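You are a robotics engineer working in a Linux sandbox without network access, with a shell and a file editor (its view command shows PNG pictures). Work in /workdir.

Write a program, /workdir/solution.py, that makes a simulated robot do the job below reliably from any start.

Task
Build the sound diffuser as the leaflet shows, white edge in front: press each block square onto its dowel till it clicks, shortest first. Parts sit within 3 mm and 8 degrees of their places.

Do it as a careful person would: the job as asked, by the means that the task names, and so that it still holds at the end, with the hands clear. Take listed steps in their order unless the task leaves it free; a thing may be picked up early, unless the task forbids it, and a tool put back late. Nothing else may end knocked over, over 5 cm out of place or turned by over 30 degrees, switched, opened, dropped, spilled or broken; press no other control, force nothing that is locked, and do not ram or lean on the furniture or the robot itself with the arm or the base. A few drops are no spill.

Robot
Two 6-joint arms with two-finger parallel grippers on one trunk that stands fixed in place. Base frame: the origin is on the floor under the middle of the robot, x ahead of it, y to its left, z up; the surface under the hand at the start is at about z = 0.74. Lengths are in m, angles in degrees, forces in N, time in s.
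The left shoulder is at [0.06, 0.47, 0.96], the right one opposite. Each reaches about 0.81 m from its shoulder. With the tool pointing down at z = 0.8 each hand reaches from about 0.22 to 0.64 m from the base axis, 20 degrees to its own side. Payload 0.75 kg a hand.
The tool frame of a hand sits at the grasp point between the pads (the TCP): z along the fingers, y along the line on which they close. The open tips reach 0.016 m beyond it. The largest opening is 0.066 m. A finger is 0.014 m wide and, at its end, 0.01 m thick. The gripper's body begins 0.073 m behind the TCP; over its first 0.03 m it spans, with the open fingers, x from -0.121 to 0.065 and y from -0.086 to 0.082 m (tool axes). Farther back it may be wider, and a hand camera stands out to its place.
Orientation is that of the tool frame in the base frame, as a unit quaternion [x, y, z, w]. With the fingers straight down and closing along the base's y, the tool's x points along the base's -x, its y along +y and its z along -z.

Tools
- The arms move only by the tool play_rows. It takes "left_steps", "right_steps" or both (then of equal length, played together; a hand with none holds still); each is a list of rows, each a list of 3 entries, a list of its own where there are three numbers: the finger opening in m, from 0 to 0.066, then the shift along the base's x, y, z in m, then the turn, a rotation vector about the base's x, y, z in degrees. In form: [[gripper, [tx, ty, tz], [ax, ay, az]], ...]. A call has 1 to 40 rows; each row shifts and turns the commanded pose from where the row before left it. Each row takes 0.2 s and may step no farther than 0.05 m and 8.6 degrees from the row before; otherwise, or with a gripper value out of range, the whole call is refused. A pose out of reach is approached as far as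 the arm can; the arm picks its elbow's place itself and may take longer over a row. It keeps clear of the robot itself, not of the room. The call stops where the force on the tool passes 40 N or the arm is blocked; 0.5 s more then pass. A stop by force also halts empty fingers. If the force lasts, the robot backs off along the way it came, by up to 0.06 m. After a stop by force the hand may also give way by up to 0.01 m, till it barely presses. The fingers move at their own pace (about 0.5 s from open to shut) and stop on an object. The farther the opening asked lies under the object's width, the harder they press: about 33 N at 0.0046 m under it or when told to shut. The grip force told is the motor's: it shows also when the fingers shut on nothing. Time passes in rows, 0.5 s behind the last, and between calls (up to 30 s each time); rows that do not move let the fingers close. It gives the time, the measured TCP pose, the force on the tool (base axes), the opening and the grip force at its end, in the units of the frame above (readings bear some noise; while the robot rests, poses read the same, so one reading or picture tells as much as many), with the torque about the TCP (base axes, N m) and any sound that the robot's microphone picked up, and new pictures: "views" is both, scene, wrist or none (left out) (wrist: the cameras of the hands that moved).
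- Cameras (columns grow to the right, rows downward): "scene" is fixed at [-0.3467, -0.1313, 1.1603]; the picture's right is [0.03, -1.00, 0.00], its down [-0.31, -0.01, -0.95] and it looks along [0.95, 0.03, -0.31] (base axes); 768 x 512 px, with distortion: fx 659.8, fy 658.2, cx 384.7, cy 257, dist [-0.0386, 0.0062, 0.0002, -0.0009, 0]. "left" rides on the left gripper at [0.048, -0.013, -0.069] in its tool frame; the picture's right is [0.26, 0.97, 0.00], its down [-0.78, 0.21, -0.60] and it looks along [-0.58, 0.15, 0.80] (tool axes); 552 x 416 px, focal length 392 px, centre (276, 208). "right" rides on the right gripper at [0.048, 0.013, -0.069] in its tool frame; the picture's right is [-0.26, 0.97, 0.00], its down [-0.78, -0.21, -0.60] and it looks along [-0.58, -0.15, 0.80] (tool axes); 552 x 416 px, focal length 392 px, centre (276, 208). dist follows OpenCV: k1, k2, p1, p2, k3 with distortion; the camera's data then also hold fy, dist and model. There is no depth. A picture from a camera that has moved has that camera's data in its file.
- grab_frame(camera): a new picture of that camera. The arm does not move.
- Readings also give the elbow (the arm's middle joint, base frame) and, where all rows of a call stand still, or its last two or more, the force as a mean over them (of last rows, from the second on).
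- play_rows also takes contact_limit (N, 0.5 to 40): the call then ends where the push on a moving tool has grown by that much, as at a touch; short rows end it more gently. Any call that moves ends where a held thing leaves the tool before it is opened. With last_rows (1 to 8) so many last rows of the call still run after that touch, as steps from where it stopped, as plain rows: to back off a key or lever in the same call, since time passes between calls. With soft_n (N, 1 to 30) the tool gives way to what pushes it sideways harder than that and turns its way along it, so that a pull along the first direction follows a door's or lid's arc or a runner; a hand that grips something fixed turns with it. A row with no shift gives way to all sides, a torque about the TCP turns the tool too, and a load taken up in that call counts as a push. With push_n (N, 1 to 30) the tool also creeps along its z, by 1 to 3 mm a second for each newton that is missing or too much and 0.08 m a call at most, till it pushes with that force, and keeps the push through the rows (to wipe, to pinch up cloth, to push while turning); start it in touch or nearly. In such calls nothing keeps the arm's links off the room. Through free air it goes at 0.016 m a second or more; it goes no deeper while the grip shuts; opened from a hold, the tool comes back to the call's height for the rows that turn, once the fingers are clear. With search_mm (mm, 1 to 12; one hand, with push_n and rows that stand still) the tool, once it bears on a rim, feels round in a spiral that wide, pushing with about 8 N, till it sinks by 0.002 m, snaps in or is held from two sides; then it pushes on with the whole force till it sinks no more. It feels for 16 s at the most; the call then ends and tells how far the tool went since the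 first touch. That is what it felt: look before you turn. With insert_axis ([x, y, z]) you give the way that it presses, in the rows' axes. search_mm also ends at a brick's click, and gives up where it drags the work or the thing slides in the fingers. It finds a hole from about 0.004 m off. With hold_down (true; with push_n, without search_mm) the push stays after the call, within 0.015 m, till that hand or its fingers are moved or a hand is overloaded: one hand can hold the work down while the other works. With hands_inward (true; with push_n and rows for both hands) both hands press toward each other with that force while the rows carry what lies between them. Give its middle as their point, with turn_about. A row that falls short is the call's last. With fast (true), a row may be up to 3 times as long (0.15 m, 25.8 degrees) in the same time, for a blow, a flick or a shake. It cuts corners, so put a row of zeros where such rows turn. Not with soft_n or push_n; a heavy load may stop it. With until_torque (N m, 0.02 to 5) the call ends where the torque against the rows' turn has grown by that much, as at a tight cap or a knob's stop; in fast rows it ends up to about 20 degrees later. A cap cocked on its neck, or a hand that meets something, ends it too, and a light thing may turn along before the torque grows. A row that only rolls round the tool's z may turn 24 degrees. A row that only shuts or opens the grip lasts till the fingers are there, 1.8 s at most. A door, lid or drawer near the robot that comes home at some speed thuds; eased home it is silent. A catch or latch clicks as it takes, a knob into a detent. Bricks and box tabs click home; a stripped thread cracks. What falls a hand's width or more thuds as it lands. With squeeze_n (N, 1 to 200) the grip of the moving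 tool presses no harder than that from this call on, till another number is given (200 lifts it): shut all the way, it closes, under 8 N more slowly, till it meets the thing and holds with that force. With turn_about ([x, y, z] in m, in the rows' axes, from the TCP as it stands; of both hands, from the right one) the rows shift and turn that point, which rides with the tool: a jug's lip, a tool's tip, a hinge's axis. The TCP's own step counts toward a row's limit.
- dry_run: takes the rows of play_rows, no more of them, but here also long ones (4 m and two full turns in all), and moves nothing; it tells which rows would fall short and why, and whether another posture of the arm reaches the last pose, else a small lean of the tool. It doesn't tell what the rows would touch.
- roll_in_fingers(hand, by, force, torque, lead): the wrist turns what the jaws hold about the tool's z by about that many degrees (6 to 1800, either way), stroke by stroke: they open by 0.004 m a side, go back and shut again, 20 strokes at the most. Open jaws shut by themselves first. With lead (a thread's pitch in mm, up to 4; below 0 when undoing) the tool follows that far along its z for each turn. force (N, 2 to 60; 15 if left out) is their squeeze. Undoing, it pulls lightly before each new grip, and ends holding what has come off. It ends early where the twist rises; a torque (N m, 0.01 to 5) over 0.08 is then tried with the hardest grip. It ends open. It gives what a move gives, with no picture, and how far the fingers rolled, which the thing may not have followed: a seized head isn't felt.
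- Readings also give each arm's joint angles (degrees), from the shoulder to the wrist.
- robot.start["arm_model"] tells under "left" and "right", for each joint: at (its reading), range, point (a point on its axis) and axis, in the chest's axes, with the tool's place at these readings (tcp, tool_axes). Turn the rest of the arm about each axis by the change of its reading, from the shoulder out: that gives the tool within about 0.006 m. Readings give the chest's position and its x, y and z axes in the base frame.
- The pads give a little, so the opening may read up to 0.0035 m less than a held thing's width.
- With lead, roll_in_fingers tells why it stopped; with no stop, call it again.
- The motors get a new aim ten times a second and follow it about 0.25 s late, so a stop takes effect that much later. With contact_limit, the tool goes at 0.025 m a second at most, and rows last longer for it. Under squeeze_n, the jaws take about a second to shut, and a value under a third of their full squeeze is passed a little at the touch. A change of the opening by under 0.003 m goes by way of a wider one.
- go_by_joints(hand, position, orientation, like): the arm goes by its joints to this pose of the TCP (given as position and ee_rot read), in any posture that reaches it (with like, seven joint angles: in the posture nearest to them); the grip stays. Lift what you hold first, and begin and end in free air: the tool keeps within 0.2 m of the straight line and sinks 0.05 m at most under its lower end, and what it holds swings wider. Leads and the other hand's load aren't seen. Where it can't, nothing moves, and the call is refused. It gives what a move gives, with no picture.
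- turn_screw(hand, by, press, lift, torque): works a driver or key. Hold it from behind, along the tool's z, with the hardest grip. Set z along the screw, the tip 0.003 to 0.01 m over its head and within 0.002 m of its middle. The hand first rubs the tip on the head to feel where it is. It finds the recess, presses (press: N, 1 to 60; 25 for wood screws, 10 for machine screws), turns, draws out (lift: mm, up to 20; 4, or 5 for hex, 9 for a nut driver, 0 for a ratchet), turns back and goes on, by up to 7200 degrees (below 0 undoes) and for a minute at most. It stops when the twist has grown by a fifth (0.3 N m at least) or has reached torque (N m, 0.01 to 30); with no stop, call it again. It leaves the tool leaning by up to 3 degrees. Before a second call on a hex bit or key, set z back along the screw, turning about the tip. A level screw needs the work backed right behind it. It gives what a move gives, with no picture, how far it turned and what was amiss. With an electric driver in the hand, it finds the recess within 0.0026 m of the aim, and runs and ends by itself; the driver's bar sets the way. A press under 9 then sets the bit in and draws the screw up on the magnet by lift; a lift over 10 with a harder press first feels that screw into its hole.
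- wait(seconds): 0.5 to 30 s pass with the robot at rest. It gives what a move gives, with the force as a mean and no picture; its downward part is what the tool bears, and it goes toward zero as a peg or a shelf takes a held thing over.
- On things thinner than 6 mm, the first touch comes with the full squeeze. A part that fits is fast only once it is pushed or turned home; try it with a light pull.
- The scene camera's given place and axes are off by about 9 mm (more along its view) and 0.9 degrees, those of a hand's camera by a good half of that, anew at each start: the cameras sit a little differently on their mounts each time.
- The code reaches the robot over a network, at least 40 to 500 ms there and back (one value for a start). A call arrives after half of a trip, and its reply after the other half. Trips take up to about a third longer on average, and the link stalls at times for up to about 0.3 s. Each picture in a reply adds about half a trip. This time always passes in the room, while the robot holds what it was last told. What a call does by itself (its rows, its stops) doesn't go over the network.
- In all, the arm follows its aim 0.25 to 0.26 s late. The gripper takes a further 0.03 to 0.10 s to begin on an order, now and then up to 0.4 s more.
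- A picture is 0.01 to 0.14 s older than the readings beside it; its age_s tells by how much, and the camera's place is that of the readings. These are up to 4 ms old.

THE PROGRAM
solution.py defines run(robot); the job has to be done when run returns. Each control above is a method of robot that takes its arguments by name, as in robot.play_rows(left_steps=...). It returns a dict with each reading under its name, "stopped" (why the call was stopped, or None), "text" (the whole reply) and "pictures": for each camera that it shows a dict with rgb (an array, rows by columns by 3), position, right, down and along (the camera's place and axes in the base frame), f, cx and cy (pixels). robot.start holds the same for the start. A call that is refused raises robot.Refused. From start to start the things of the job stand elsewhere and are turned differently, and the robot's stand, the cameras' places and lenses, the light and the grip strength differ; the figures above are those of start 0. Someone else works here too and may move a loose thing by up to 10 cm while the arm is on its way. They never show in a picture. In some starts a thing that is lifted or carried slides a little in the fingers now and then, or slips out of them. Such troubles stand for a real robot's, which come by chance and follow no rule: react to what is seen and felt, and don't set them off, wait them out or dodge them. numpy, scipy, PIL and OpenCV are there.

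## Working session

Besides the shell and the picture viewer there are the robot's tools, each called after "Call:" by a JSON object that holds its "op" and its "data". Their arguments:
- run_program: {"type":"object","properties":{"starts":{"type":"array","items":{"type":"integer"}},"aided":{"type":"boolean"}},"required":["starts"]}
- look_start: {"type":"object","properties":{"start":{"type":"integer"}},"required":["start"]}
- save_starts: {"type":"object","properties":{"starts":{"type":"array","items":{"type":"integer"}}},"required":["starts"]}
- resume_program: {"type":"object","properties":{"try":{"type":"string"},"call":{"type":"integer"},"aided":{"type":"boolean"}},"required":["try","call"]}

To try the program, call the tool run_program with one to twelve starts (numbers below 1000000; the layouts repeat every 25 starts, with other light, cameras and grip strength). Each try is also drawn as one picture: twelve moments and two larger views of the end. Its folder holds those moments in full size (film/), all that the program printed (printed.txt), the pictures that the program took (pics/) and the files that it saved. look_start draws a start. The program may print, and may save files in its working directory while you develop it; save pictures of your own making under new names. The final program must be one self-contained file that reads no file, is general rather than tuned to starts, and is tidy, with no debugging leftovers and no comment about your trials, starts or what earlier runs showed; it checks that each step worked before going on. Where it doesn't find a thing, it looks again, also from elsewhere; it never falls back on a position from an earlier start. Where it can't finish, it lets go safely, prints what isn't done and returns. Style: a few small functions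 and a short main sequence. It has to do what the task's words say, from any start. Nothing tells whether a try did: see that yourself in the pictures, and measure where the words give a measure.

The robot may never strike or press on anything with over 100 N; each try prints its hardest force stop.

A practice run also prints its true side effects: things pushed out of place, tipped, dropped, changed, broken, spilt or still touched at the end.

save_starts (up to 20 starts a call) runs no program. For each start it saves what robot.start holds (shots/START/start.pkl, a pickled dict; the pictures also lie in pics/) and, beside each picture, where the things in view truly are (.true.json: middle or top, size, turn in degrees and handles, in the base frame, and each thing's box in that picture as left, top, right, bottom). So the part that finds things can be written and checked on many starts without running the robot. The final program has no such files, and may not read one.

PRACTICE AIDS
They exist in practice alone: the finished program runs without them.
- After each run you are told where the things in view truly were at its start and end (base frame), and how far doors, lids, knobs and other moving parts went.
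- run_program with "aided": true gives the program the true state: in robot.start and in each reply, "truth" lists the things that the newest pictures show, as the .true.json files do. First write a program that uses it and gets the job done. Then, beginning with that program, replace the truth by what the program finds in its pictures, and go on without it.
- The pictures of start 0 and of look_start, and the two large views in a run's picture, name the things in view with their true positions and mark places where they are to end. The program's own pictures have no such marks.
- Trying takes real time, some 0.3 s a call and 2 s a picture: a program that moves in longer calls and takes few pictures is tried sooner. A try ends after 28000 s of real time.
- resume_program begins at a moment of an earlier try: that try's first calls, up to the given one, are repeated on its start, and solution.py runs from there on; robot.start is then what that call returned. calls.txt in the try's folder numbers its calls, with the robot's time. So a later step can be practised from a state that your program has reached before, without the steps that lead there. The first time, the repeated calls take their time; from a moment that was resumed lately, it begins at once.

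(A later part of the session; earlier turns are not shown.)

```bash
cd /workdir; cat src/a_shapes.py src/b_vision.py
```

```text
"""Builds the sound diffuser: each block is pressed onto its dowel as the leaflet shows, shortest first.

Things are found by fitting their edges to the hand cameras' pictures, and the same fits measure each arm's
errors. The arm that faces the white edge builds; the other one passes it the blocks that it can't reach.
"""
import re
from collections import Counter, namedtuple
from contextlib import contextmanager
from functools import lru_cache
from itertools import product

import cv2
import numpy as np
from scipy.optimize import least_squares
from scipy.spatial.transform import Rotation

inv, norm, rad = np.linalg.inv, np.linalg.norm, np.radians

# The leaflet's view from above, with the white edge at the bottom.
LEAFLET = """tall  low   short low
             short tall  long  tall
             long  -     low   long
             low   short tall  short"""
PLAN = {(row, column): kind for row, line in enumerate(LEAFLET.splitlines())
        for column, kind in enumerate(line.split()) if kind != "-"}
HEIGHT = {"short": 0.025, "low": 0.05, "tall": 0.075, "long": 0.1}
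REDNESS = {"short": (-0.15, 0.43), "low": (0.3, 3), "tall": (-3, -0.12), "long": (-0.15, 0.46)}  # log(red / green)
SIDE, PITCH, PLATE, DOWEL = 0.038, 0.04, 0.028, 0.014
TABLE, TRAY_TOP, TRAY_HALF = 0.74, 0.749, 0.129
OPEN, GAPE, AJAR, NARROW = 0.066, 0.056, 0.044, 0.03
HERE, DOWN = np.eye(4), np.array([0, 0, -1, 0, 0, 0.0])


class Mishap(Exception):
    """A step didn't work."""


# Poses

def frame(place=(0, 0, 0), turn=np.eye(3)):
    pose = np.eye(4)
    pose[:3, :3], pose[:3, 3] = turn, place
    return pose


def twist(x):
    return frame(x[:3], cv2.Rodrigues(np.array(x[3:], float))[0])


def untwist(pose):
    return np.r_[pose[:3, 3], Rotation.from_matrix(pose[:3, :3]).as_rotvec()]


def level(x, y, z, yaw=0.0):
    return twist([x, y, z, 0, 0, yaw])


def raised(pose, by):
    return level(0, 0, by) @ pose


def heading(pose):
    return np.arctan2(pose[1, 0], pose[0, 0])


def wrapped(angle, period=2 * np.pi):
    return (angle + period / 2) % period - period / 2


def apply(pose, points):
    return np.asarray(points) @ pose[:3, :3].T + pose[:3, 3]


def gap(goal, pose):
    """The shift and the turn, in the robot's axes, that lead from a pose to a goal."""
    return np.r_[goal[:3, 3] - pose[:3, 3], untwist(goal @ inv(pose))[3:]]


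def moved(pose, way):
    return frame(pose[:3, 3] + way[:3], twist(way)[:3, :3] @ pose[:3, :3])


def upright(pose):
    return level(*pose[:3, 3], heading(pose))


def is_level(pose):
    return pose[2, 2] > np.cos(rad(3))


def quarters(pose):
    return [pose @ level(0, 0, 0, k * np.pi / 2) for k in range(4)]


def hand_pose(place, bearing, lean=0.0):
    """Fingers down, the camera looking along the bearing, the tips leant that way too."""
    return level(*place, bearing) @ twist([0, 0, 0, 0, np.pi - lean, 0])


def seat(cell):
    return level((cell[1] - 1.5) * PITCH, (1.5 - cell[0]) * PITCH, PLATE)


def lying(kind):
    """A block's pose over its footprint when it lies on its side, with the hole toward x."""
    return twist([HEIGHT[kind] / 2, 0, SIDE / 2, 0, -np.pi / 2, 0])


# Shapes. A thing is a list of parts, each a shape with its pose.

class Solid:
    """A convex stack of rings. One with a tint shows only its silhouette, and has more of it than its background."""

    def __init__(self, rings, tint=(0, 0, 0)):
        n = len(rings[0])
        self.corners, self.tint = np.vstack(rings), tint
        faces = [list(range(n))[::-1], [len(self.corners) - n + i for i in range(n)]]
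        faces += [[k + i, k + (i + 1) % n, k + n + (i + 1) % n, k + n + i]
                  for k in range(0, len(self.corners) - n, n) for i in range(n)]
        a, b, c = (self.corners[[face[i] for face in faces]] for i in range(3))
        self.normals = np.cross(b - a, c - b)
        self.normals /= norm(self.normals, axis=1)[:, None]
        self.offsets = (self.normals * a).sum(1)
        owner = {(face[i - 1], face[i]): k for k, face in enumerate(faces) for i in range(len(face))}
        self.edges = np.array([(i, j, k, owner[j, i]) for (i, j), k in owner.items() if i < j])

    def outline(self, eye):
        """The ends of the edges that show from the eye."""
        left, right = (self.normals @ eye > self.offsets)[self.edges[:, 2:]].T
        creases = left & right & (not any(self.tint))
        return self.corners[np.vstack([self.edges[left & ~right | creases, :2], self.edges[right & ~left, 1::-1]])]

    def distance(self, point):
        return (self.normals @ point - self.offsets).max()

    def hides(self, eye, points):
        rate = (points - eye) @ self.normals.T
        reach = (self.offsets - 2e-4 - self.normals @ eye) / np.where(rate == 0, 1e-12, rate)
        return np.where(rate < 0, reach, 0).max(1) < np.where(rate >= 0, reach, 1).min(1).clip(max=1)


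class Wires:
    """Bare edges, for a thing that is always seen from the same side."""
    tint = (0, 0, 0)

    def __init__(self, ends):
        self.ends = np.array(ends)

    def outline(self, eye):
        return self.ends

    def hides(self, eye, points):
        return np.zeros(len(points), bool)


def box(x, y, z, tint=(0, 0, 0)):
    return Solid([[(x[0], y[0], h), (x[1], y[0], h), (x[1], y[1], h), (x[0], y[1], h)] for h in z], tint)


def ring(radius, z):
    around = np.linspace(0, 2 * np.pi, 16, endpoint=False)
    return np.c_[radius * np.cos(around), radius * np.sin(around), np.full(16, z)]


BEVEL = 0.0003  # by this much a block's rounded edges shrink its outline
BLOCK = {kind: box(*[(BEVEL - SIDE / 2, SIDE / 2 - BEVEL)] * 2, (BEVEL, top - BEVEL)) for kind, top in HEIGHT.items()}
PEG = Solid([ring(0.004, 0), ring(0.004, DOWEL - 0.002), ring(0.0026, DOWEL)], (1, 0, -1))
BOARD = box((-0.089, 0.089), (-0.089, 0.089), (0, PLATE))
WHITE_EDGE = box((-0.09, 0.09), (-0.091, -0.0838), (0.0265, 0.0283), (1, 1, 1))
LEAFLET_SLOPE = [(box((-0.11, 0.36), (0.115 + 0.02 * k, 0.4), (0, 0.0346 * k + 0.02)), HERE) for k in range(8)]
FINGER = np.array([(8.8, 0, 17.5), (-1.6, 0, 17.5), (19.8, 5.8, -40), (-21.7, 5.8, -40), (20, 27.7, -40),
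                   (2.2, 1.8, -0.3), (10.1, 5.8, -40), (-12.1, 5.8, -40)]) / 1000
FINGER_EDGES = [[0, 1], [0, 2], [1, 3], [0, 4], [5, 6], [5, 7]]


def base_parts(built):
    return [(BOARD, HERE), (WHITE_EDGE, HERE)] + [(BLOCK[kind] if cell in built else PEG, seat(cell))
                                                  for cell, kind in PLAN.items()]


def placed(parts, pose):
    return [(shape, pose @ at) for shape, at in parts]


def fingers(opening):
    return [(FINGER + (0, opening / 2, 0)) * (1, side, 1) for side in (-1, 1)]


@lru_cache
def hand_points(opening):
    """Points on the fingers and the gripper's body, in the tool frame."""
    points = list(product(np.linspace(-0.121, 0.065, 8), np.linspace(-0.086, 0.086, 8), (-0.073, -0.11)))
    for back, across, out, side in product(np.linspace(0, 0.09, 13), (-1, 0, 1), (0, 0.5, 1), (-1, 1)):
        width, thickness = 0.007 + 0.25 * back, max(0.01, 0.004 + 0.42 * back)
        points.append((0.002 + across * width, side * (opening / 2 + out * thickness), 0.0175 - back))
    return np.array(points)


class Ground:
    """The height of what stands on the bench, and the ceiling under which loose things may turn up anywhere."""

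    def __init__(self, parts, floor, ceiling):
        rows = []
        for shape, pose in parts:
            corners = apply(pose, shape.corners)
            (x, y), (length, width), angle = cv2.minAreaRect(np.float32(corners[:, :2]))
            rows.append((x, y, np.cos(rad(angle)), np.sin(rad(angle)), length / 2, width / 2, corners[:, 2].max()))
        self.columns, self.floor, self.ceiling = np.reshape(rows, (-1, 7)).T, floor, ceiling

    def headroom(self, points, margin):
        x, y, cos, sin, length, width, top = self.columns
        dx, dy = points[:, :1] - x, points[:, 1:2] - y
        over = (abs(dx * cos + dy * sin) < length + margin) & (abs(dy * cos - dx * sin) < width + margin)
        return (points[:, 2] - (over * top).max(1, initial=self.floor)).min()
# Seeing

Fit = namedtuple("Fit", "pose quality count information")


class Block:
    """A loose block. Its frame is at the hole, with z along its length."""

    def __init__(self, kind, pose):
        self.kind, self.pose, self.quality = kind, pose, 0.0

    def part(self):
        return BLOCK[self.kind], self.pose

    def corners(self):
        return apply(self.pose, BLOCK[self.kind].corners)

    def lies(self):
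        return self.pose[2, 2] < 0.5

    def posture(self):
        return lying(self.kind) if self.lies() else HERE

    def footprint(self):
        return self.pose @ inv(self.posture())

    def middle(self):
        return self.corners().mean(0)

    def reversed(self):
        """The pose that it has if the hole is in the other end."""
        return self.pose @ twist([0, 0, HEIGHT[self.kind], np.pi, 0, 0])

    def turned_like(self, other):
        """Of the poses in which it looks the same, the one nearest to another."""
        return min(quarters(self.pose) + quarters(self.reversed()), key=lambda pose: norm(gap(pose, other)[3:]))

    def rim(self):
        return apply(self.footprint(), top_edges(self.kind, self.posture())[0])

    def bottom(self):
        return self.corners()[:, 2].min()

    def overlaps(self, shape, pose, margin=0.4 * SIDE):
        return shape.distance(apply(inv(pose) @ self.footprint(), (0, 0, 0.012))) < margin


class View:
    """A picture with its camera's pose, and a mask of where the fingers don't cover it."""

    def __init__(self, picture, pose):
        self.f, self.centre = picture["f"], np.array([picture["cx"], picture["cy"]]) - 0.5
        self.rgb, self.pose = np.ascontiguousarray(picture["rgb"]), pose
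        self.image = cv2.GaussianBlur(np.float32(self.rgb), (0, 0), 0.7)
        self.clear = np.zeros(self.rgb.shape[:2], np.uint8)
        self.clear[3:-3, 3:-3] = 1

    def mask_fingers(self, tool, opening):
        for finger in fingers(opening):
            tip, back = finger[[0, 1, 0]], finger[[2, 3, 4]]
            corners = self.pixels(apply(tool, np.vstack([tip, tip + 1.3 * (back - tip)])))
            hull = cv2.convexHull(np.int32(np.clip(corners, -5000, 5000)))
            cv2.fillConvexPoly(self.clear, hull, 0)
            cv2.polylines(self.clear, [hull], True, 0, 7)

    def pixels(self, points):
        seen = (points - self.pose[:3, 3]) @ self.pose[:3, :3]
        return seen[..., :2] / np.maximum(seen[..., 2:], 1e-3) * self.f + self.centre

    def indices(self, pixels):
        return tuple(np.clip(pixels[..., 1 - i] + 0.5, 0, self.clear.shape[i] - 1).astype(int) for i in (0, 1))

    def shows(self, points, others=()):
        seen = self.clear[self.indices(self.pixels(points))] > 0
        for shape, pose in others:
            seen[seen] = ~shape.hides(apply(inv(pose), self.pose[:3, 3]), apply(inv(pose), points[seen]))
        return seen

    def colours(self, points):
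        return self.image[self.indices(self.pixels(points))] + 5

    def across(self, points, directions):
        """The pixels of points on edges, and the edges' unit normals in the picture."""
        at = self.pixels(points)
        along = self.pixels(points + 1e-4 * directions) - at
        return at, along[..., ::-1] * (-1, 1) / (norm(along, axis=-1, keepdims=True) + 1e-12)

    def edge_points(self, parts, pose, spacing):
        """Points on the edges that a thing turns to the camera, with their directions and tints, in its own frame."""
        eye = apply(inv(pose), self.pose[:3, 3])
        ends = [apply(at, shape.outline(apply(inv(at), eye))) for shape, at in parts]
        owner = np.repeat(np.arange(len(parts)), [len(e) for e in ends])
        ends = np.vstack(ends)
        span = norm(np.diff(self.pixels(apply(pose, ends)), axis=1)[:, 0], axis=1)
        marks = np.r_[0, np.cumsum(np.minimum(span, 1000))]
        share = np.interp(np.arange(spacing / 2, marks[-1], spacing), marks, np.arange(len(marks)))
        index = np.minimum(share.astype(int), len(ends) - 1)
        directions = (ends[:, 1] - ends[:, 0])[index]
        points = ends[index, 0] + directions * (share - index)[:, None]
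        keep = np.ones(len(points), bool)
        for k, (shape, at) in enumerate(parts):
            test = keep & (owner[index] != k)
            keep[test] = ~shape.hides(apply(inv(at), eye), apply(inv(at), points[test]))
        tints = np.array([shape.tint for shape, _ in parts])[owner[index]]
        return points[keep], (directions / norm(directions, axis=1)[:, None])[keep], tints[keep]

    def edge_offsets(self, at, normals, tints, radius):
        """For each pixel: how far along its normal the colour edges lie, and how distinct they are."""
        steps = np.arange(-radius - 1.5, radius + 1.6, 0.5)
        profile = []
        for side in (-1.2, 0, 1.2):
            grid = np.float32((at + side * normals[:, ::-1] * (1, -1))[:, None] + steps[:, None] * normals[:, None])
            profile.append(cv2.remap(self.image, grid, None, cv2.INTER_LINEAR, borderMode=cv2.BORDER_REPLICATE))
        mean = np.mean(profile, 0)
        change = mean[:, 2:] - mean[:, :-2]
        slope = norm(change, axis=2)
        expected = (change[:, 1:-1] * tints[:, None]).sum(2) <= 0
        sideways = norm((profile[2] - profile[0])[:, 2:-2], axis=2) / 2.4
        a, b, c = slope[:, :-2], slope[:, 1:-1], slope[:, 2:]
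        offsets = steps[2:-2] + 0.25 * np.clip((a - c) / np.minimum(a - 2 * b + c, -1e-6), -1, 1)
        contrast = b / (2.0 + 0.02 * mean[:, 2:-2].mean(2))
        return offsets, ((b > a) & (b >= c) & (sideways < 0.6 * b) & expected) * contrast ** 2 / (4 + contrast ** 2)

    def edge_maps(self, blur):
        """For each of eight edge directions, how near a pixel is to such an edge."""
        xx = yy = xy = 0
        for channel in cv2.split(self.image):
            gx, gy = (cv2.Sobel(np.sqrt(channel + 8), cv2.CV_32F, 1 - i, i, scale=2) for i in (0, 1))
            xx, yy, xy = xx + gx * gx, yy + gy * gy, xy + gx * gy
        angle, strength = 0.5 * np.arctan2(2 * xy, xx - yy), (xx + yy) / (xx + yy + 25)
        disc = cv2.getStructuringElement(cv2.MORPH_ELLIPSE, (2 * blur + 1,) * 2)
        maps = [cv2.blur(cv2.dilate(strength * abs(np.cos(angle - k * np.pi / 8)) ** 16, disc), (blur | 1,) * 2)
                for k in range(8)]
        clutter = sum(maps) / 16
        return np.array([np.where(self.clear > 0, 100 * (m - clutter), 8).astype(np.int8) for m in maps])


def fit(view, parts, guess, spread, others=(), radii=(10, 6, 4, 2, 2)):
    """Fits a thing's edges to the picture, about a guess of that spread. The quality is the share of edges found."""
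    pose, prior = guess, np.diag(1 / np.square(spread))
    for radius in radii:
        edges = view.edge_points(parts, pose, 3 if radius < 4 else 5)
        seen = view.shows(apply(pose, edges[0]), others)
        if seen.sum() < 12:
            return Fit(guess, 0.0, 0, np.zeros((6, 6)))
        points, directions, tints = (part[seen] for part in edges)
        start, normals = view.across(apply(pose, points), directions @ pose[:3, :3].T)
        offsets, strength = view.edge_offsets(start, normals, tints, radius)

        def shift(trial):
            return ((view.pixels(apply(trial, points)) - start) * normals).sum(1)

        slopes = np.array([shift(pose @ twist(1e-5 * axis)) for axis in np.eye(6)]).T / 1e-5
        for width in radius * np.array([0.6, 0.5, 0.4, 0.3, 0.25]):
            gaps = offsets - shift(pose)[:, None]
            belief = strength * np.exp(-0.5 * np.minimum((gaps / width) ** 2, 50))
            belief /= belief.sum(1, keepdims=True) + 0.15
            scale = 1 / (6 * max(width, 0.5) ** 2)
            information = scale * (slopes.T * belief.sum(1)) @ slopes
            pull = scale * slopes.T @ (belief * gaps).sum(1) - prior @ untwist(inv(guess) @ pose)
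            pose = pose @ twist(np.linalg.solve(information + prior, pull))
    found = np.minimum(1, 2 * strength * (abs(offsets - shift(pose)[:, None]) < 1)).max(1)
    return Fit(pose, found.mean(), len(points), information)


def sweep(view, maps, points, directions, places, yaws, count):
    """The level poses, over a grid of places and turns, at which these edges best match the picture."""
    def score(part, turn):
        at, normals = view.across(part[:, None] + apply(turn, points), apply(turn, directions))
        bins = np.rint(np.arctan2(normals[..., 1], normals[..., 0]) * 8 / np.pi).astype(int) % 8
        return maps[(bins, *view.indices(at))].mean(1)

    chunks = np.array_split(places, len(places) * len(points) // 4000 + 1)
    scores = [np.concatenate([score(part, level(0, 0, 0, yaw)) for part in chunks]) for yaw in yaws]
    best, turns = np.max(scores, 0), np.argmax(scores, 0)
    found = []
    while len(found) < count and best.max(initial=0) > 0:
        k = best.argmax()
        found.append((best[k], level(*places[k], yaws[turns[k]])))
        best[norm(places - places[k], axis=1) < 0.013] = 0
    return found


def grid_around(centre, reach, step):
    marks = np.arange(-reach, reach + 1e-6, step)
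    return np.array([(x, y, 0) for x in marks for y in marks if np.hypot(x, y) <= reach]) + centre


def locate(view, parts, near, reach, swing, others=()):
    """Searches for a large thing within a reach and a swing (in degrees) of a pose."""
    points, directions, _ = view.edge_points(parts, near, 5)
    some = np.linspace(0, len(points) - 1, 120).astype(int)
    step, blur = (0.005, 4) if reach < 0.08 else (0.008, 6)
    places, yaws = grid_around(near[:3, 3], reach, step), heading(near) + rad(np.arange(-swing, swing + 1, blur - 1))
    guesses = sweep(view, view.edge_maps(blur), points[some], directions[some], places, yaws, blur)
    fits = [fit(view, parts, guess, [0.01] * 3 + [0.05] * 3, others, (14, 10, 6, 4, 2, 2)) for _, guess in guesses]
    return max(fits + [Fit(near, 0.0, 0, None)], key=lambda found: found.quality * min(found.count, 200))


def find_mount(picture, nominal, opening):
    """The hand camera's pose in the tool frame, from where the fingers show in its picture."""
    view = View(picture, nominal)
    parts = [(Wires([finger[edge] for finger in fingers(opening) for edge in FINGER_EDGES]), HERE)]
    points, directions, _ = view.edge_points(parts, HERE, 10)
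    seen, marks = view.shows(points), np.arange(-0.009, 0.0091, 0.001)
    shifts = np.array(list(product(marks, marks, 2 * marks))) @ nominal[:3, :3].T
    _, guess = sweep(view, view.edge_maps(3), points[seen], directions[seen], shifts, [0.0], 1)[0]
    return inv(fit(view, parts, guess, [0.003] * 3 + [0.005] * 3, radii=(6, 4, 2, 2)).pose) @ nominal


def has_colour(view, kind, pose, others=()):
    """Whether the most strongly coloured of the faces in view has the colour of this kind of block."""
    shape, half = BLOCK[kind], np.array([SIDE, SIDE, HEIGHT[kind]]) / 2
    sight, redness = apply(inv(pose), view.pose[:3, 3]) - half * (0, 0, 1), []
    for normal in shape.normals[shape.normals @ sight > 0.25 * norm(sight)]:
        patch = np.array(list(product((-0.6, 0, 0.6), repeat=3))) * (1 - abs(normal)) + normal
        points = apply(pose, half * (patch + (0, 0, 1)))
        colours = view.colours(points[view.shows(points, others)])
        if len(colours) > 8:
            redness.append(np.log(np.median(colours[:, 0] / colours[:, 1])))
    return bool(redness) and REDNESS[kind][0] < max(redness, key=lambda r: abs(r - 0.1)) < REDNESS[kind][1]


def top_edges(kind, posture):
    """Points on the edges of a block's upper face and their directions, the block's footprint being at the origin."""
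    corners = apply(posture, BLOCK[kind].corners)
    x, y, z = corners.max(0)
    starts = np.array([(-x, -y, z), (x, -y, z), (x, y, z), (-x, y, z)])
    sides = np.roll(starts, -1, 0) - starts
    points = np.vstack([starts + share * sides for share in (0.12, 0.37, 0.63, 0.88)])
    return points, np.tile(sides / norm(sides, axis=1)[:, None], (4, 1))


def fit_block(view, block, others, sway):
    parts, spread = [(BLOCK[block.kind], block.posture())], [0.005] * 3 + [sway, sway, 0.1]
    return fit(view, parts, block.footprint(), spread, others, (8, 5, 3, 2, 2))


def refutes(view, block, others):
    """Whether the picture should show this block, and doesn't."""
    return view.shows(block.rim(), others).mean() > 0.7 and fit_block(view, block, others, 0.02).quality < 0.55


def attitudes(kind, fallen):
    """The ways in which a block may rest: its posture, its tilt about a lower edge, and the turns that tell apart."""
    yield HERE, HERE, 90
    if fallen:
        yield lying(kind), HERE, 180
        for (posture, length), angle in product([(HERE, SIDE), (lying(kind), HEIGHT[kind])], rad([16, 34])):
            yield posture, twist([0, 0, length / 2 * np.sin(angle), 0, angle, 0]), 360


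def guess_blocks(view, kinds, near, reach, others, fallen):
    """Blocks whose upper faces match edges in the picture, the best first."""
    maps, guesses, step = view.edge_maps(3), [], np.clip(norm(near - view.pose[:3, 3]) / 90, 0.002, 0.004)
    places = grid_around(np.r_[near[:2], TRAY_TOP - 0.002], reach, step)
    for kind in kinds:
        for posture, tilt, span in attitudes(kind, fallen):
            points, directions = top_edges(kind, posture)
            points, directions = apply(tilt, points), directions @ tilt[:3, :3].T
            shown, yaws = places[view.shows(places + points.mean(0), others)], rad(np.arange(0, span, 6))
            guesses += [(score, Block(kind, pose @ tilt @ posture)) for score, pose
                        in sweep(view, maps, points, directions, shown, yaws, 5 if fallen else 12) if score > 30]
    return [block for _, block in sorted(guesses, key=lambda guess: -guess[0])]


def spot_blocks(view, kinds, near, reach, others, fallen=False):
    """The blocks of these kinds that show within reach of a place, among other things. Fallen ones may lean or lie."""
    found = []
    for block in guess_blocks(view, kinds, near, reach, others, fallen):
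        rivals = [other for other in found if fallen and block.overlaps(*other.part())]
        known = others + [other.part() for other in found if other not in rivals]
        if view.shows(block.rim(), known).mean() > 0.8 and has_colour(view, block.kind, block.pose, known):
            seen = fit_block(view, block, known, 0.15 if fallen else 0.01)
            footprint = upright(seen.pose) if is_level(seen.pose) else seen.pose
            block.pose, block.quality = footprint @ block.posture(), seen.quality
            grounded = abs(block.bottom() - TRAY_TOP + 0.004) < 0.014 and not any(block.overlaps(*at) for at in known)
            if grounded and seen.quality > max([0.77 if fallen else 0.72] + [other.quality for other in rivals]):
                found = [other for other in found if other not in rivals] + [block]
    return found


def shows_hole(view, end):
    """Whether a spot near the middle of a block's end is much darker than the face all round it."""
    spots = grid_around((0, 0, 0), 0.006, 0.001)[:, None]
    inner, outer = (view.colours(apply(end, spots + ring(radius, 0))).sum(2) for radius in (0.0012, 0.008))
    return (np.median(inner, 1) / np.percentile(outer, 20, 1)).min() < 0.7
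```

```bash
cd /workdir; cat src/c_arm.py src/d_bench.py
```

```text
# Moving

JOINTS = [0, 1, 3, 4, 5, 6]
PLAY = rad([0.22, 0.8, 0.36, 0.03, 0.03, 0.1])  # how far friction holds each joint behind its command
ERROR_SPREAD = np.r_[rad([1, 0.8, 0.8, 2, 1.5, 2.5]), [0.001] * 3, [0.005] * 3]
LINK, HAND, STRETCH = 0.303, 0.2, 0.585
CLEARANCE, MARGIN, TOUCH = 0.018, 0.014, 10


class Arm:
    """One arm, moved and read in true poses: its joints' offsets and its camera's mount are measured."""

    def __init__(self, robot, side):
        self.robot, self.side, self.reply = robot, side, robot.start
        model, chest = robot.start["arm_model"][side], np.array(robot.start["chest position"])
        self.zero, self.points = rad(model["at"])[JOINTS], np.array(model["point"])[JOINTS] + chest
        self.axes = np.array([axis / norm(axis) for axis in np.array(model["axis"])[JOINTS]])
        self.home = frame(model["tcp"] + chest, Rotation.from_matrix(np.transpose(model["tool_axes"])).as_matrix())
        self.shoulder, self.errors, self.shift, self.calibrated = self.points[1], np.zeros(12), np.zeros(3), False
        self.lag, self.strain, self.ahead = np.zeros(6), np.zeros(6), 0.0
        self.grip, self.load, self.held, self.sounds, self.popped_at = OPEN, None, HERE, [], np.zeros(3)
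        self.angles, self.failures = self.read_angles(), []
        picture = robot.start["pictures"][side]
        axes = Rotation.from_matrix(np.transpose([picture[name] for name in ("right", "down", "along")]))
        nominal = inv(self.tool()) @ frame(picture["position"], axes.as_matrix())
        self.mount = find_mount(picture, nominal, self.reading("gripper_width"))

    def forward(self, angles):
        """The tool's pose at these joint angles, and its Jacobian."""
        pose, axes, points = HERE, [], []
        for angle, point, axis in zip(angles - self.zero, self.points, self.axes):
            axes.append(pose[:3, :3] @ axis)
            points.append(apply(pose, point))
            turn = cv2.Rodrigues(axis * angle)[0]
            pose = pose @ frame(point - turn @ point, turn)
        pose = pose @ self.home
        return pose, np.hstack([np.cross(axes, pose[:3, 3] - np.array(points)), axes]).T

    def inverse(self, goal, angles):
        for _ in range(40):
            pose, jacobian = self.forward(angles)
            step = np.linalg.solve(jacobian.T @ jacobian + 1e-5 * np.eye(6), jacobian.T @ gap(goal, pose))
            angles = angles + step / max(1, abs(step).max() / 0.3)
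            if abs(step).max() < 1e-4:
                break
        return angles

    def reading(self, name):
        return self.reply[f"{self.side}_{name}"]

    def read_angles(self):
        read = frame(self.reading("position") + self.shift, Rotation.from_quat(self.reading("ee_rot")).as_matrix())
        return self.inverse(read, rad(self.reading("joint angles"))[JOINTS])

    def tool(self, angles=None, errors=None):
        angles, errors = self.angles if angles is None else angles, self.errors if errors is None else errors
        return self.forward(angles + errors[:6])[0] @ twist(errors[6:])

    def wrist(self, pose):
        """From the shoulder to the wrist."""
        return pose[:3, 3] - HAND * pose[:3, 2] - self.shoulder

    def azimuth(self, pose):
        return np.arctan2(*self.wrist(pose)[1::-1])

    def roll(self, pose):
        """How far the camera looks to the left of the line from the shoulder."""
        return wrapped(np.arctan2(-pose[0, 1], pose[1, 1]) - self.azimuth(pose))

    def reaches(self, pose):
        """Whether the arm gets there without straightening its elbow, or its wrist as the hand leans over."""
        wrist = self.wrist(pose)
        off_trunk = norm((wrist + self.shoulder)[:2]) > 0.225 and apply(pose, (-0.121, 0, -0.09))[0] > 0.21
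        if not (off_trunk and 0.25 < norm(wrist) < STRETCH):
            return False
        slope = np.arcsin(wrist[2] / norm(wrist)) - np.arccos(norm(wrist) / (2 * LINK))
        back, aside, along = np.r_[np.cos(slope) * wrist[:2] / norm(wrist[:2]), np.sin(slope)] @ pose[:3, :3]
        bend = np.arccos(along) if back * np.cos(self.roll(pose)) < 0 else np.arcsin(abs(aside))
        return rad(17) < bend < rad(120) and abs(self.roll(pose)) < rad(140)

    @contextmanager
    def trying(self, pose):
        """The hand's pose for a step is remembered if the step fails."""
        self.failures.append(pose)
        yield
        self.failures.pop()

    def has_given_up(self, pose):
        return sum(norm((pose - failed) * (1, 1, 1, 15)) < 0.35 for failed in self.failures) > 1

    def drawn_in(self, pose):
        """The pose, shifted level toward the shoulder as far as is needed to reach it."""
        wrist = self.wrist(pose)
        share = np.sqrt(max((STRETCH + 0.007) ** 2 - wrist[2] ** 2, 0)) / norm(wrist[:2])
        return level(*wrist[:2] * min(share - 1, 0), 0) @ pose

    def play(self, steps, **options):
        rows = [[self.grip, step[:3].tolist(), np.degrees(step[3:]).tolist()] for step in steps]
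        try:
            self.reply = self.robot.play_rows(**{f"{self.side}_steps": rows}, **options)
        except self.robot.Refused as refusal:
            raise Mishap(refusal) from refusal
        self.angles = self.read_angles()
        heard = re.findall("snap|pop", str(self.reply.get("heard")))
        self.sounds += heard
        if "pop" in heard:
            self.popped_at = (self.tool() @ self.held)[:3, 3]
        if self.reply["stopped"]:
            self.lag, self.strain, self.ahead = np.zeros(6), np.zeros(6), 0.0
        if self.load and abs(self.reading("gripper_width") - SIDE) > 0.006:
            self.load = None
            raise Mishap("the block is not in the fingers")
        if self.reply["stopped"] and "search_mm" not in options:
            raise Mishap(self.reply["stopped"])

    def follow(self, poses, pace=0.03, rest=0, **options):
        """Moves through poses, and gives the joint angles aimed at. A joint that turns back first crosses its play."""
        angles, steps = self.angles, []
        aim = self.forward(angles + self.lag + self.strain)[0]
        self.strain, self.ahead = np.zeros(6), 0.0
        for pose in poses:
            goal = self.drawn_in(pose) @ inv(twist(self.errors[6:]))
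            start, angles = angles, self.inverse(goal, angles + self.errors[:6]) - self.errors[:6]
            lag = np.where(abs(angles - start) > rad(0.08), np.sign(angles - start) * PLAY, self.lag)
            for stop in [start, angles] if not steps and (lag != self.lag).any() else [angles]:
                last, aim = aim, self.forward(stop + lag)[0]
                way = gap(aim, last)
                count = int(max(norm(way[:3]) / (0.03 if stop is start else pace), norm(way[3:]) / rad(7.5))) + 1
                steps += [way / count] * count
            self.lag = lag
        steps += [np.zeros(6)] * rest
        while len(steps) > 40:
            self.play(steps[:35])
            steps = steps[35:]
        self.play(steps, **options)
        return angles

    def expect_free(self):
        if self.reading("ft_force")[2] > TOUCH:
            raise Mishap(f"the {self.side} hand has come down on something")

    def push(self, pose):
        """Steps toward a pose, keeping up the push: the command stays ahead by what the hand falls short."""
        strain, ahead, self.strain = self.strain, self.ahead, np.zeros(6)
        aimed = self.follow([pose], pace=0.008)
        self.ahead = max(0, ahead + self.tool()[2, 3] - pose[2, 3])
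        self.strain = (strain + aimed - self.angles) * (self.ahead > 0.002)

    def ease(self, keep):
        """Takes the push off, but for so much of the command's lead."""
        if self.ahead > keep + 0.001:
            self.play([DOWN * (keep - self.ahead)])
        self.strain, self.ahead = np.zeros(6), 0.0

    def set_grip(self, opening):
        self.grip = opening
        self.play([np.zeros(6)] * 3)

    def view(self):
        if self.side not in (self.reply.get("pictures") or {}):
            self.play([np.zeros(6)], views="wrist")
        view = View(self.reply["pictures"][self.side], self.tool() @ self.mount)
        view.mask_fingers(self.tool(), self.reading("gripper_width"))
        return view

    def height_over(self, goal):
        return (self.tool() @ self.held - goal)[2, 3]

    def clicked(self, since):
        """A block snaps as it takes hold, and pops as it comes loose."""
        return self.sounds[since:][-1:] == ["snap"]

    def outer_points(self):
        points = hand_points(max(self.grip, SIDE))
        if self.load:
            corners = BLOCK[self.load].corners
            points = np.vstack([points, apply(self.held, (corners + corners[:, None]).reshape(-1, 3) / 2)])
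        return points

    def travel(self, goal, ground, **options):
        """Goes over what stands in the way, then gently down to the goal or as near above it as is clear."""
        start, goal, points = self.tool(), self.drawn_in(goal), self.outer_points()
        swing = self.roll(goal) - self.roll(start) + self.azimuth(goal) - self.azimuth(start)
        way = gap(moved(goal, np.r_[0, 0, 0, 0, 0, -swing]), start)
        count = int(max(norm(way[:3]) / 0.025, (norm(way[3:]) + abs(swing)) / rad(7))) + 2
        poses = [self.drawn_in(moved(moved(start, share * way), np.r_[0, 0, 0, 0, 0, share * swing]))
                 for share in np.linspace(0, 1, count)]
        line, clouds = np.array([pose[2, 3] for pose in poses]), [apply(pose, points) for pose in poses]
        least = line + CLEARANCE - [min(ground.headroom(at, MARGIN), at[:, 2].min() - ground.ceiling) for at in clouds]
        spread = np.max([least, np.r_[least[1:], 0], np.r_[0, least[:-1]]], 0)
        hump = np.minimum(np.maximum.accumulate(spread), np.maximum.accumulate(spread[::-1])[::-1])
        path = [raised(pose, max(lift, 0)) for pose, lift in zip(poses, hump - line)]
        path = path[:1] * 2 * int(hump[0] > line[0]) + path[1:]
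        end = raised(goal, max(CLEARANCE - ground.headroom(clouds[-1], MARGIN), 0))
        drop = path[-1][2, 3] - end[2, 3]
        for height in np.linspace(drop, 0, max(int(drop / CLEARANCE), 0) + 2)[1:-1]:
            self.follow(path + [raised(end, height)])
            self.expect_free()
            path = []
        self.follow(path + [end], rest=3 if options else 1, **options)
        self.expect_free()
        if norm(gap(self.drawn_in(end), self.tool())[:3]) > 0.03:
            raise Mishap(f"the {self.side} arm fell short")

    def displace(self, shift):
        """Shifts the arm's model, so that it sees things where the other arm does."""
        self.shift, self.points, self.home = self.shift + shift, self.points + shift, level(*shift) @ self.home
        self.shoulder = self.points[1]

    def calibrate(self, sightings, target, swing):
        """Fits the errors to sightings (joint angles, fit in the tool frame) of a level thing. Gives its pose."""
        floor = np.diag(np.square([0.0005] * 3 + [0.003] * 3))
        weights = [np.linalg.cholesky(inv(inv(seen.information + np.eye(6)) + floor)).T for _, seen in sightings]
        spread = np.r_[ERROR_SPREAD, 0.05, 0.05, 0.0005, swing]

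        def misfit(x):
            back = inv(target @ level(*(x * spread)[12:]))
            return np.concatenate([x] + [weight @ untwist(back @ self.tool(angles, (x * spread)[:12]) @ seen.pose)
                                         for (angles, seen), weight in zip(sightings, weights)])

        start = np.r_[self.errors / ERROR_SPREAD, np.zeros(4)]
        x = least_squares(misfit, start, loss="soft_l1", f_scale=2, ftol=1e-4, max_nfev=20).x * spread
        self.errors = x[:12]
        return target @ level(*x[12:])
# Knowing the bench

CALIBRATION_VIEWS = [(0, 5, 0.24), (30, 20, 0.27), (-35, 0, 0.22), (0, -12, 0.2), (-10, 25, 0.24), (15, 10, 0.2)]
STATIONS = sorted(product((-0.15, -0.05, 0.05, 0.15, 0.26, 0.36), (-0.16, -0.08, 0.04)),
                  key=lambda station: np.hypot(station[0], station[1] + 0.09))


class Bench:
    """What is known of the work: the base with its built cells, the tray and the loose blocks."""

    def __init__(self, robot):
        self.arms, self.parked = [Arm(robot, side) for side in ("right", "left")], set()
        self.base, self.tray, self.leaflet, self.built, self.blocks, self.vacated = None, None, [], set(), [], None
        self.surveyed, self.glimpsed, self.alarmed, self.unmended = False, [], False, 0
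        self.allowance, self.leeway = 0.028, 0.046  # how far the base may lie beyond easy reach, and may be drawn

    def loose(self, without=None):
        return [block.part() for block in self.blocks if block is not without]

    def standing(self, kind):
        return [block for block in self.blocks if block.kind == kind and not block.lies()]

    def hovering(self, block):
        """How far a level block seems to be over the tray or the table under it."""
        if self.tray is None or not is_level(block.footprint()):
            return 0.0
        inset = TRAY_HALF - abs(apply(inv(self.tray), block.middle())[:2]).max()
        return block.footprint()[2, 3] - np.interp(inset, (-0.008, 0.008), (TABLE, TRAY_TOP))

    def is_real(self, block):
        """Whether a spotted block is neither a picture on the leaflet, nor a lying one taken for a standing one."""
        return not block.overlaps(*self.leaflet[0], 0) and abs(self.hovering(block)) < 0.006

    def parts(self, without=None):
        return placed(base_parts(self.built), self.base) + self.loose(without)

    def ground(self, without=None):
        """Until the blocks are surveyed, the longest one might stand anywhere."""
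        if self.base is None:
            return Ground([], TABLE + 0.2, TABLE)
        floor = TRAY_TOP if self.surveyed else TRAY_TOP + HEIGHT["long"] + 0.01
        ceiling = max([TRAY_TOP] + [block.corners()[:, 2].max() for block in self.blocks])
        return Ground(self.parts(without) + self.leaflet, without.bottom() if without else floor, ceiling)

    def missing(self):
        needed = Counter(kind for cell, kind in PLAN.items() if cell not in self.built)
        return needed - Counter(block.kind for block in self.blocks)

    def unfastened(self):
        """How many of the built blocks have come loose, by the sounds."""
        return len(self.built) - sum(arm.sounds.count("snap") - arm.sounds.count("pop") for arm in self.arms)

    def park(self, arm):
        if arm not in self.parked:
            inward = -np.sign(arm.shoulder[1])
            arm.travel(hand_pose(arm.shoulder + (0.26, 0.12 * inward, 0.1), 0.4 * inward), self.ground())
            self.parked.add(arm)

    def make_way(self, arm):
        for other in self.arms:
            if other is not arm:
                self.park(other)
        self.parked.discard(arm)


def bearing_to(arm, point):
    return np.arctan2(*(point - arm.shoulder)[1::-1])


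def look_at(arm, bench, point, bearing, lean, distance):
    """Takes a picture of a point, from farther off where that isn't clear, and leaning more where it's far away."""
    bench.make_way(arm)
    ground, outward = bench.ground(), np.sign(np.cos(bearing - bearing_to(arm, point)))
    for tilt in lean + outward * rad(np.arange(0, 21, 4)):
        for far in distance + np.arange(0, 0.15, 0.01):
            pose = hand_pose(point, bearing, tilt) @ frame(-apply(arm.mount, (0, -0.18 * far, far)))
            if ground.headroom(apply(pose, arm.outer_points()), MARGIN) > CLEARANCE:
                break
        if norm(arm.wrist(pose)) < STRETCH + 0.03:
            break
    arm.travel(pose, ground, views="wrist")
    return arm.view()


def search_views(bench):
    """The hands' pictures from where they are, then from over the whole bench."""
    yield from (arm.view() for arm in bench.arms)
    for y in (-0.15, 0, -0.3, 0.15, 0.3):
        arm, point = min(bench.arms, key=lambda arm: abs(arm.shoulder[1] - y)), np.array([0.55, y, TABLE])
        yield look_at(arm, bench, point, bearing_to(arm, point), 0, 0.35)


def find_base(bench):
    for view in search_views(bench):
        eye, sight = view.pose[:3, 3], view.pose[:3, 2]
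        middle = eye + sight * (TABLE - eye[2]) / min(sight[2], -0.5)
        for yaw in (-55, 25):
            seen = locate(view, base_parts(bench.built), level(*middle[:2], TABLE, rad(yaw)), 0.2, 40)
            if seen.quality > 0.65 and seen.count > 250:
                bench.base = level(*seen.pose[:2, 3], TABLE, heading(seen.pose))
                bench.leaflet = bench.leaflet or placed(LEAFLET_SLOPE, bench.base)
                bench.arms.sort(key=lambda arm: apply(inv(bench.base), arm.shoulder)[1])
                return
    raise Mishap("the base is not to be seen")


def calibrate(arm, bench, parts, pose, bearing, swing):
    """Measures the arm's errors by looking at a thing, whose heading may be off by the swing. Gives its pose."""
    sightings = []
    for turn, lean, distance in CALIBRATION_VIEWS:
        view = look_at(arm, bench, pose[:3, 3] + (0, 0, PLATE), bearing + rad(turn), rad(lean), distance)
        seen = locate(view, parts, pose, 0.025 if len(sightings) > 1 else 0.045, 9)
        if seen.quality > 0.48 and seen.count > 200:
            sightings.append((arm.angles, seen._replace(pose=inv(arm.tool()) @ seen.pose)))
            pose = arm.calibrate(sightings, pose, swing)
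    if len(sightings) < 3 or max(norm(gap(arm.tool(at) @ seen.pose, pose)[:3]) for at, seen in sightings) > 0.005:
        arm.errors, bench.base = np.zeros(12), None
        raise Mishap(f"the {arm.side} camera doesn't find its bearings")
    arm.calibrated = True
    return pose


def tray_under(bench):
    """The tray's pose from the rows of blocks on it. The outermost block on each side may be astray."""
    turns = [wrapped(heading(block.pose) - heading(bench.base), np.pi / 2) for block in bench.blocks]
    axes = level(0, 0, TABLE, heading(bench.base) + np.median(turns))
    places = np.sort([apply(inv(axes), block.pose[:3, 3])[:2] for block in bench.blocks], axis=0)
    return axes @ level(*(places[1] + places[-2]) / 2, 0)


def survey_points(bench):
    """Places to look at: over the tray, or over where it's thought to be, and then all round."""
    for arm, (x, y) in product([arm for arm in bench.arms if arm.calibrated], STATIONS):
        centre = bench.tray
        if centre is None:
            centre = tray_under(bench) if len(bench.blocks) > 3 else bench.base @ level(-0.26, 0.05, 0)
        point = apply(centre, (x, y, 0.03))
        if norm(point[:2]) > 0.27 and norm((point - arm.shoulder)[:2]) < 0.85:
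            yield arm, point


def add_blocks(bench, view, point, views, fallen):
    """Adds the missing blocks that a picture shows, and drops those that any of the pictures refutes."""
    bench.blocks += spot_blocks(view, list(bench.missing()), point, 0.22, bench.parts(), fallen)
    bench.blocks = [block for block in bench.blocks if bench.is_real(block)
                    and not any(refutes(view, block, bench.parts(block)) for view in views)]


def survey(bench):
    """Finds all loose blocks anew, from as many places as that takes. Those not soon found may have fallen."""
    views, unsearched, bench.surveyed, bench.blocks, bench.glimpsed = [], [], False, bench.glimpsed, []
    for arm, point in survey_points(bench):
        views.append(look_at(arm, bench, point, bearing_to(arm, point), 0, 0.31))
        unsearched.append((views[-1], point))
        for _ in range(2):
            add_blocks(bench, views[-1], point, views, False)
        while bench.tray is not None and len(views) > 3 and unsearched and bench.missing():
            add_blocks(bench, *unsearched.pop(0), views, True)
        if len(views) > 1 and not bench.missing():
            break
    if bench.tray is None:
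        if len(bench.blocks) < len(PLAN) - 1:
            raise Mishap("not all blocks are to be seen")
        bench.tray = tray_under(bench)
        bench.leaflet = placed(LEAFLET_SLOPE, level(*bench.base[:3, 3], heading(bench.tray)))
    for block in bench.blocks:
        block.pose = raised(block.pose, -bench.hovering(block))
    bench.surveyed = True


def fit_base(view, bench, others):
    return fit(view, base_parts(bench.built), bench.base, [0.004] * 3 + [0.01, 0.01, 0.03], others)


def check_base(arm, bench):
    """Checks that the base, as far as it shows past the held block, is still in its place."""
    seen = fit_base(arm.view(), bench, bench.loose() + [(BLOCK[arm.load], arm.tool() @ arm.held)])
    if seen.count > 100 and seen.quality < 0.5:
        raise Mishap("the base has been moved")


def sight_base(arm, bench, cell, lean, facing=quarters(HERE)[1]):
    """Measures the base's pose from near the posture in which a cell is to be built. Tells whether it has moved."""
    point, bearing = apply(bench.base, 0.5 * seat(cell)[:3, 3] + (0, 0, 0.025)), heading(bench.base @ facing)
    view = look_at(arm, bench, point, bearing, min(lean, rad(22)), 0.17)
    seen = fit_base(view, bench, bench.loose())
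    if seen.quality < 0.6:
        seen = locate(view, base_parts(bench.built), bench.base, 0.12, 30, bench.loose())
    if seen.quality < 0.55 or seen.count < 200:
        bench.base = None
        raise Mishap("the base is not where it was")
    shift, bench.base = gap(seen.pose, bench.base), seen.pose
    return norm(shift[:3]) > 0.012 or norm(shift[3:]) > rad(5)


def sight_block(arm, bench, block, hand):
    """Checks that nothing new stands by a loose block, and measures it from near the hand's pose for taking it."""
    middle, lean = apply(block.pose, (0, 0, 0.6 * HEIGHT[block.kind])), np.clip(-np.arcsin(hand[2, 0]), -0.4, rad(22))
    bearing, kinds = np.arctan2(-hand[0, 1], hand[1, 1]), {other.kind for other in bench.blocks}
    if not bench.alarmed:
        view = look_at(arm, bench, middle, bearing, min(lean, 0), 0.26)
        strays = spot_blocks(view, kinds, middle, 0.1, bench.parts())
        bench.alarmed = any(map(bench.is_real, strays))
        if bench.alarmed:
            raise Mishap("a block seems to have been moved")
    for turn, distance in ((0, 0.15), (0.3, 0.2)):
        view = look_at(arm, bench, middle, bearing + turn, lean, distance + HEIGHT[block.kind] * block.lies())
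        if find_again(view, bench, block):
            return
    bench.glimpsed = spot_blocks(view, [block.kind], middle, 0.04, bench.parts(block), True)
    raise Mishap(f"a {block.kind} block is not where it was")


def find_again(view, bench, block):
    """Corrects a block's pose by a picture, and tells whether it's there."""
    near, fallen = block.footprint()[:3, 3], not is_level(block.pose)
    for seen in spot_blocks(view, [block.kind], near, 0.02, bench.parts(block), fallen):
        if seen.lies() == block.lies() and bench.is_real(seen):
            block.pose = seen.turned_like(block.pose)
            return True
    return False


def find_hole(bench, block):
    """Tells which end of a lying block has the hole, by looking at the end that is easiest to see."""
    looks = [(arm, end, wrapped(np.arctan2(*end[1::-1, 2]) - bearing_to(arm, end[:3, 3])))
             for arm in bench.arms for end in (block.pose, block.reversed())]
    for arm, end, roll in sorted(looks, key=lambda look: abs(look[2]) + 5 * norm(look[1][:3, 3] - look[0].shoulder)):
        if abs(roll) < rad(110):
            block.pose, bearing = end, bearing_to(arm, end[:3, 3]) + 0.7 * roll
            view = look_at(arm, bench, end[:3, 3], bearing, rad(20), 0.18)
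            if find_again(view, bench, block) and view.shows(apply(block.pose, ring(0.008, 0)), bench.parts()).all():
                block.pose = block.pose if shows_hole(view, block.pose) else block.reversed()
                return
    raise Mishap(f"the ends of a fallen {block.kind} block are not to be seen")


def sight_load(arm, bench, least=0.0):
    """Measures how the held block sits in the fingers, and heeds a slide of more than the least."""
    view, tool, shape = arm.view(), arm.tool(), [(BLOCK[arm.load], HERE)]
    spread, fits = [0.003, 0.001, 0.003, 0.006, 0.02, 0.01], []
    for swing, across, down in product((0, -0.15, 0.15), (0, -0.006, 0.006), (0, 0.006, 0.012)):
        guess = tool @ twist([0, 0, 0.009, 0, swing, 0]) @ level(0, 0, -0.009) @ arm.held @ level(across, 0, -down)
        fits.append(fit(view, shape, guess, spread, bench.parts(), (20, 12, 8, 4, 2, 2)))
        if fits[-1].quality > 0.75:
            break
    best = max(fits, key=lambda seen: seen.quality)
    if best.quality > 0.45 and norm(gap(best.pose, tool @ arm.held)[:3]) > least:
        arm.held = inv(tool) @ best.pose
```

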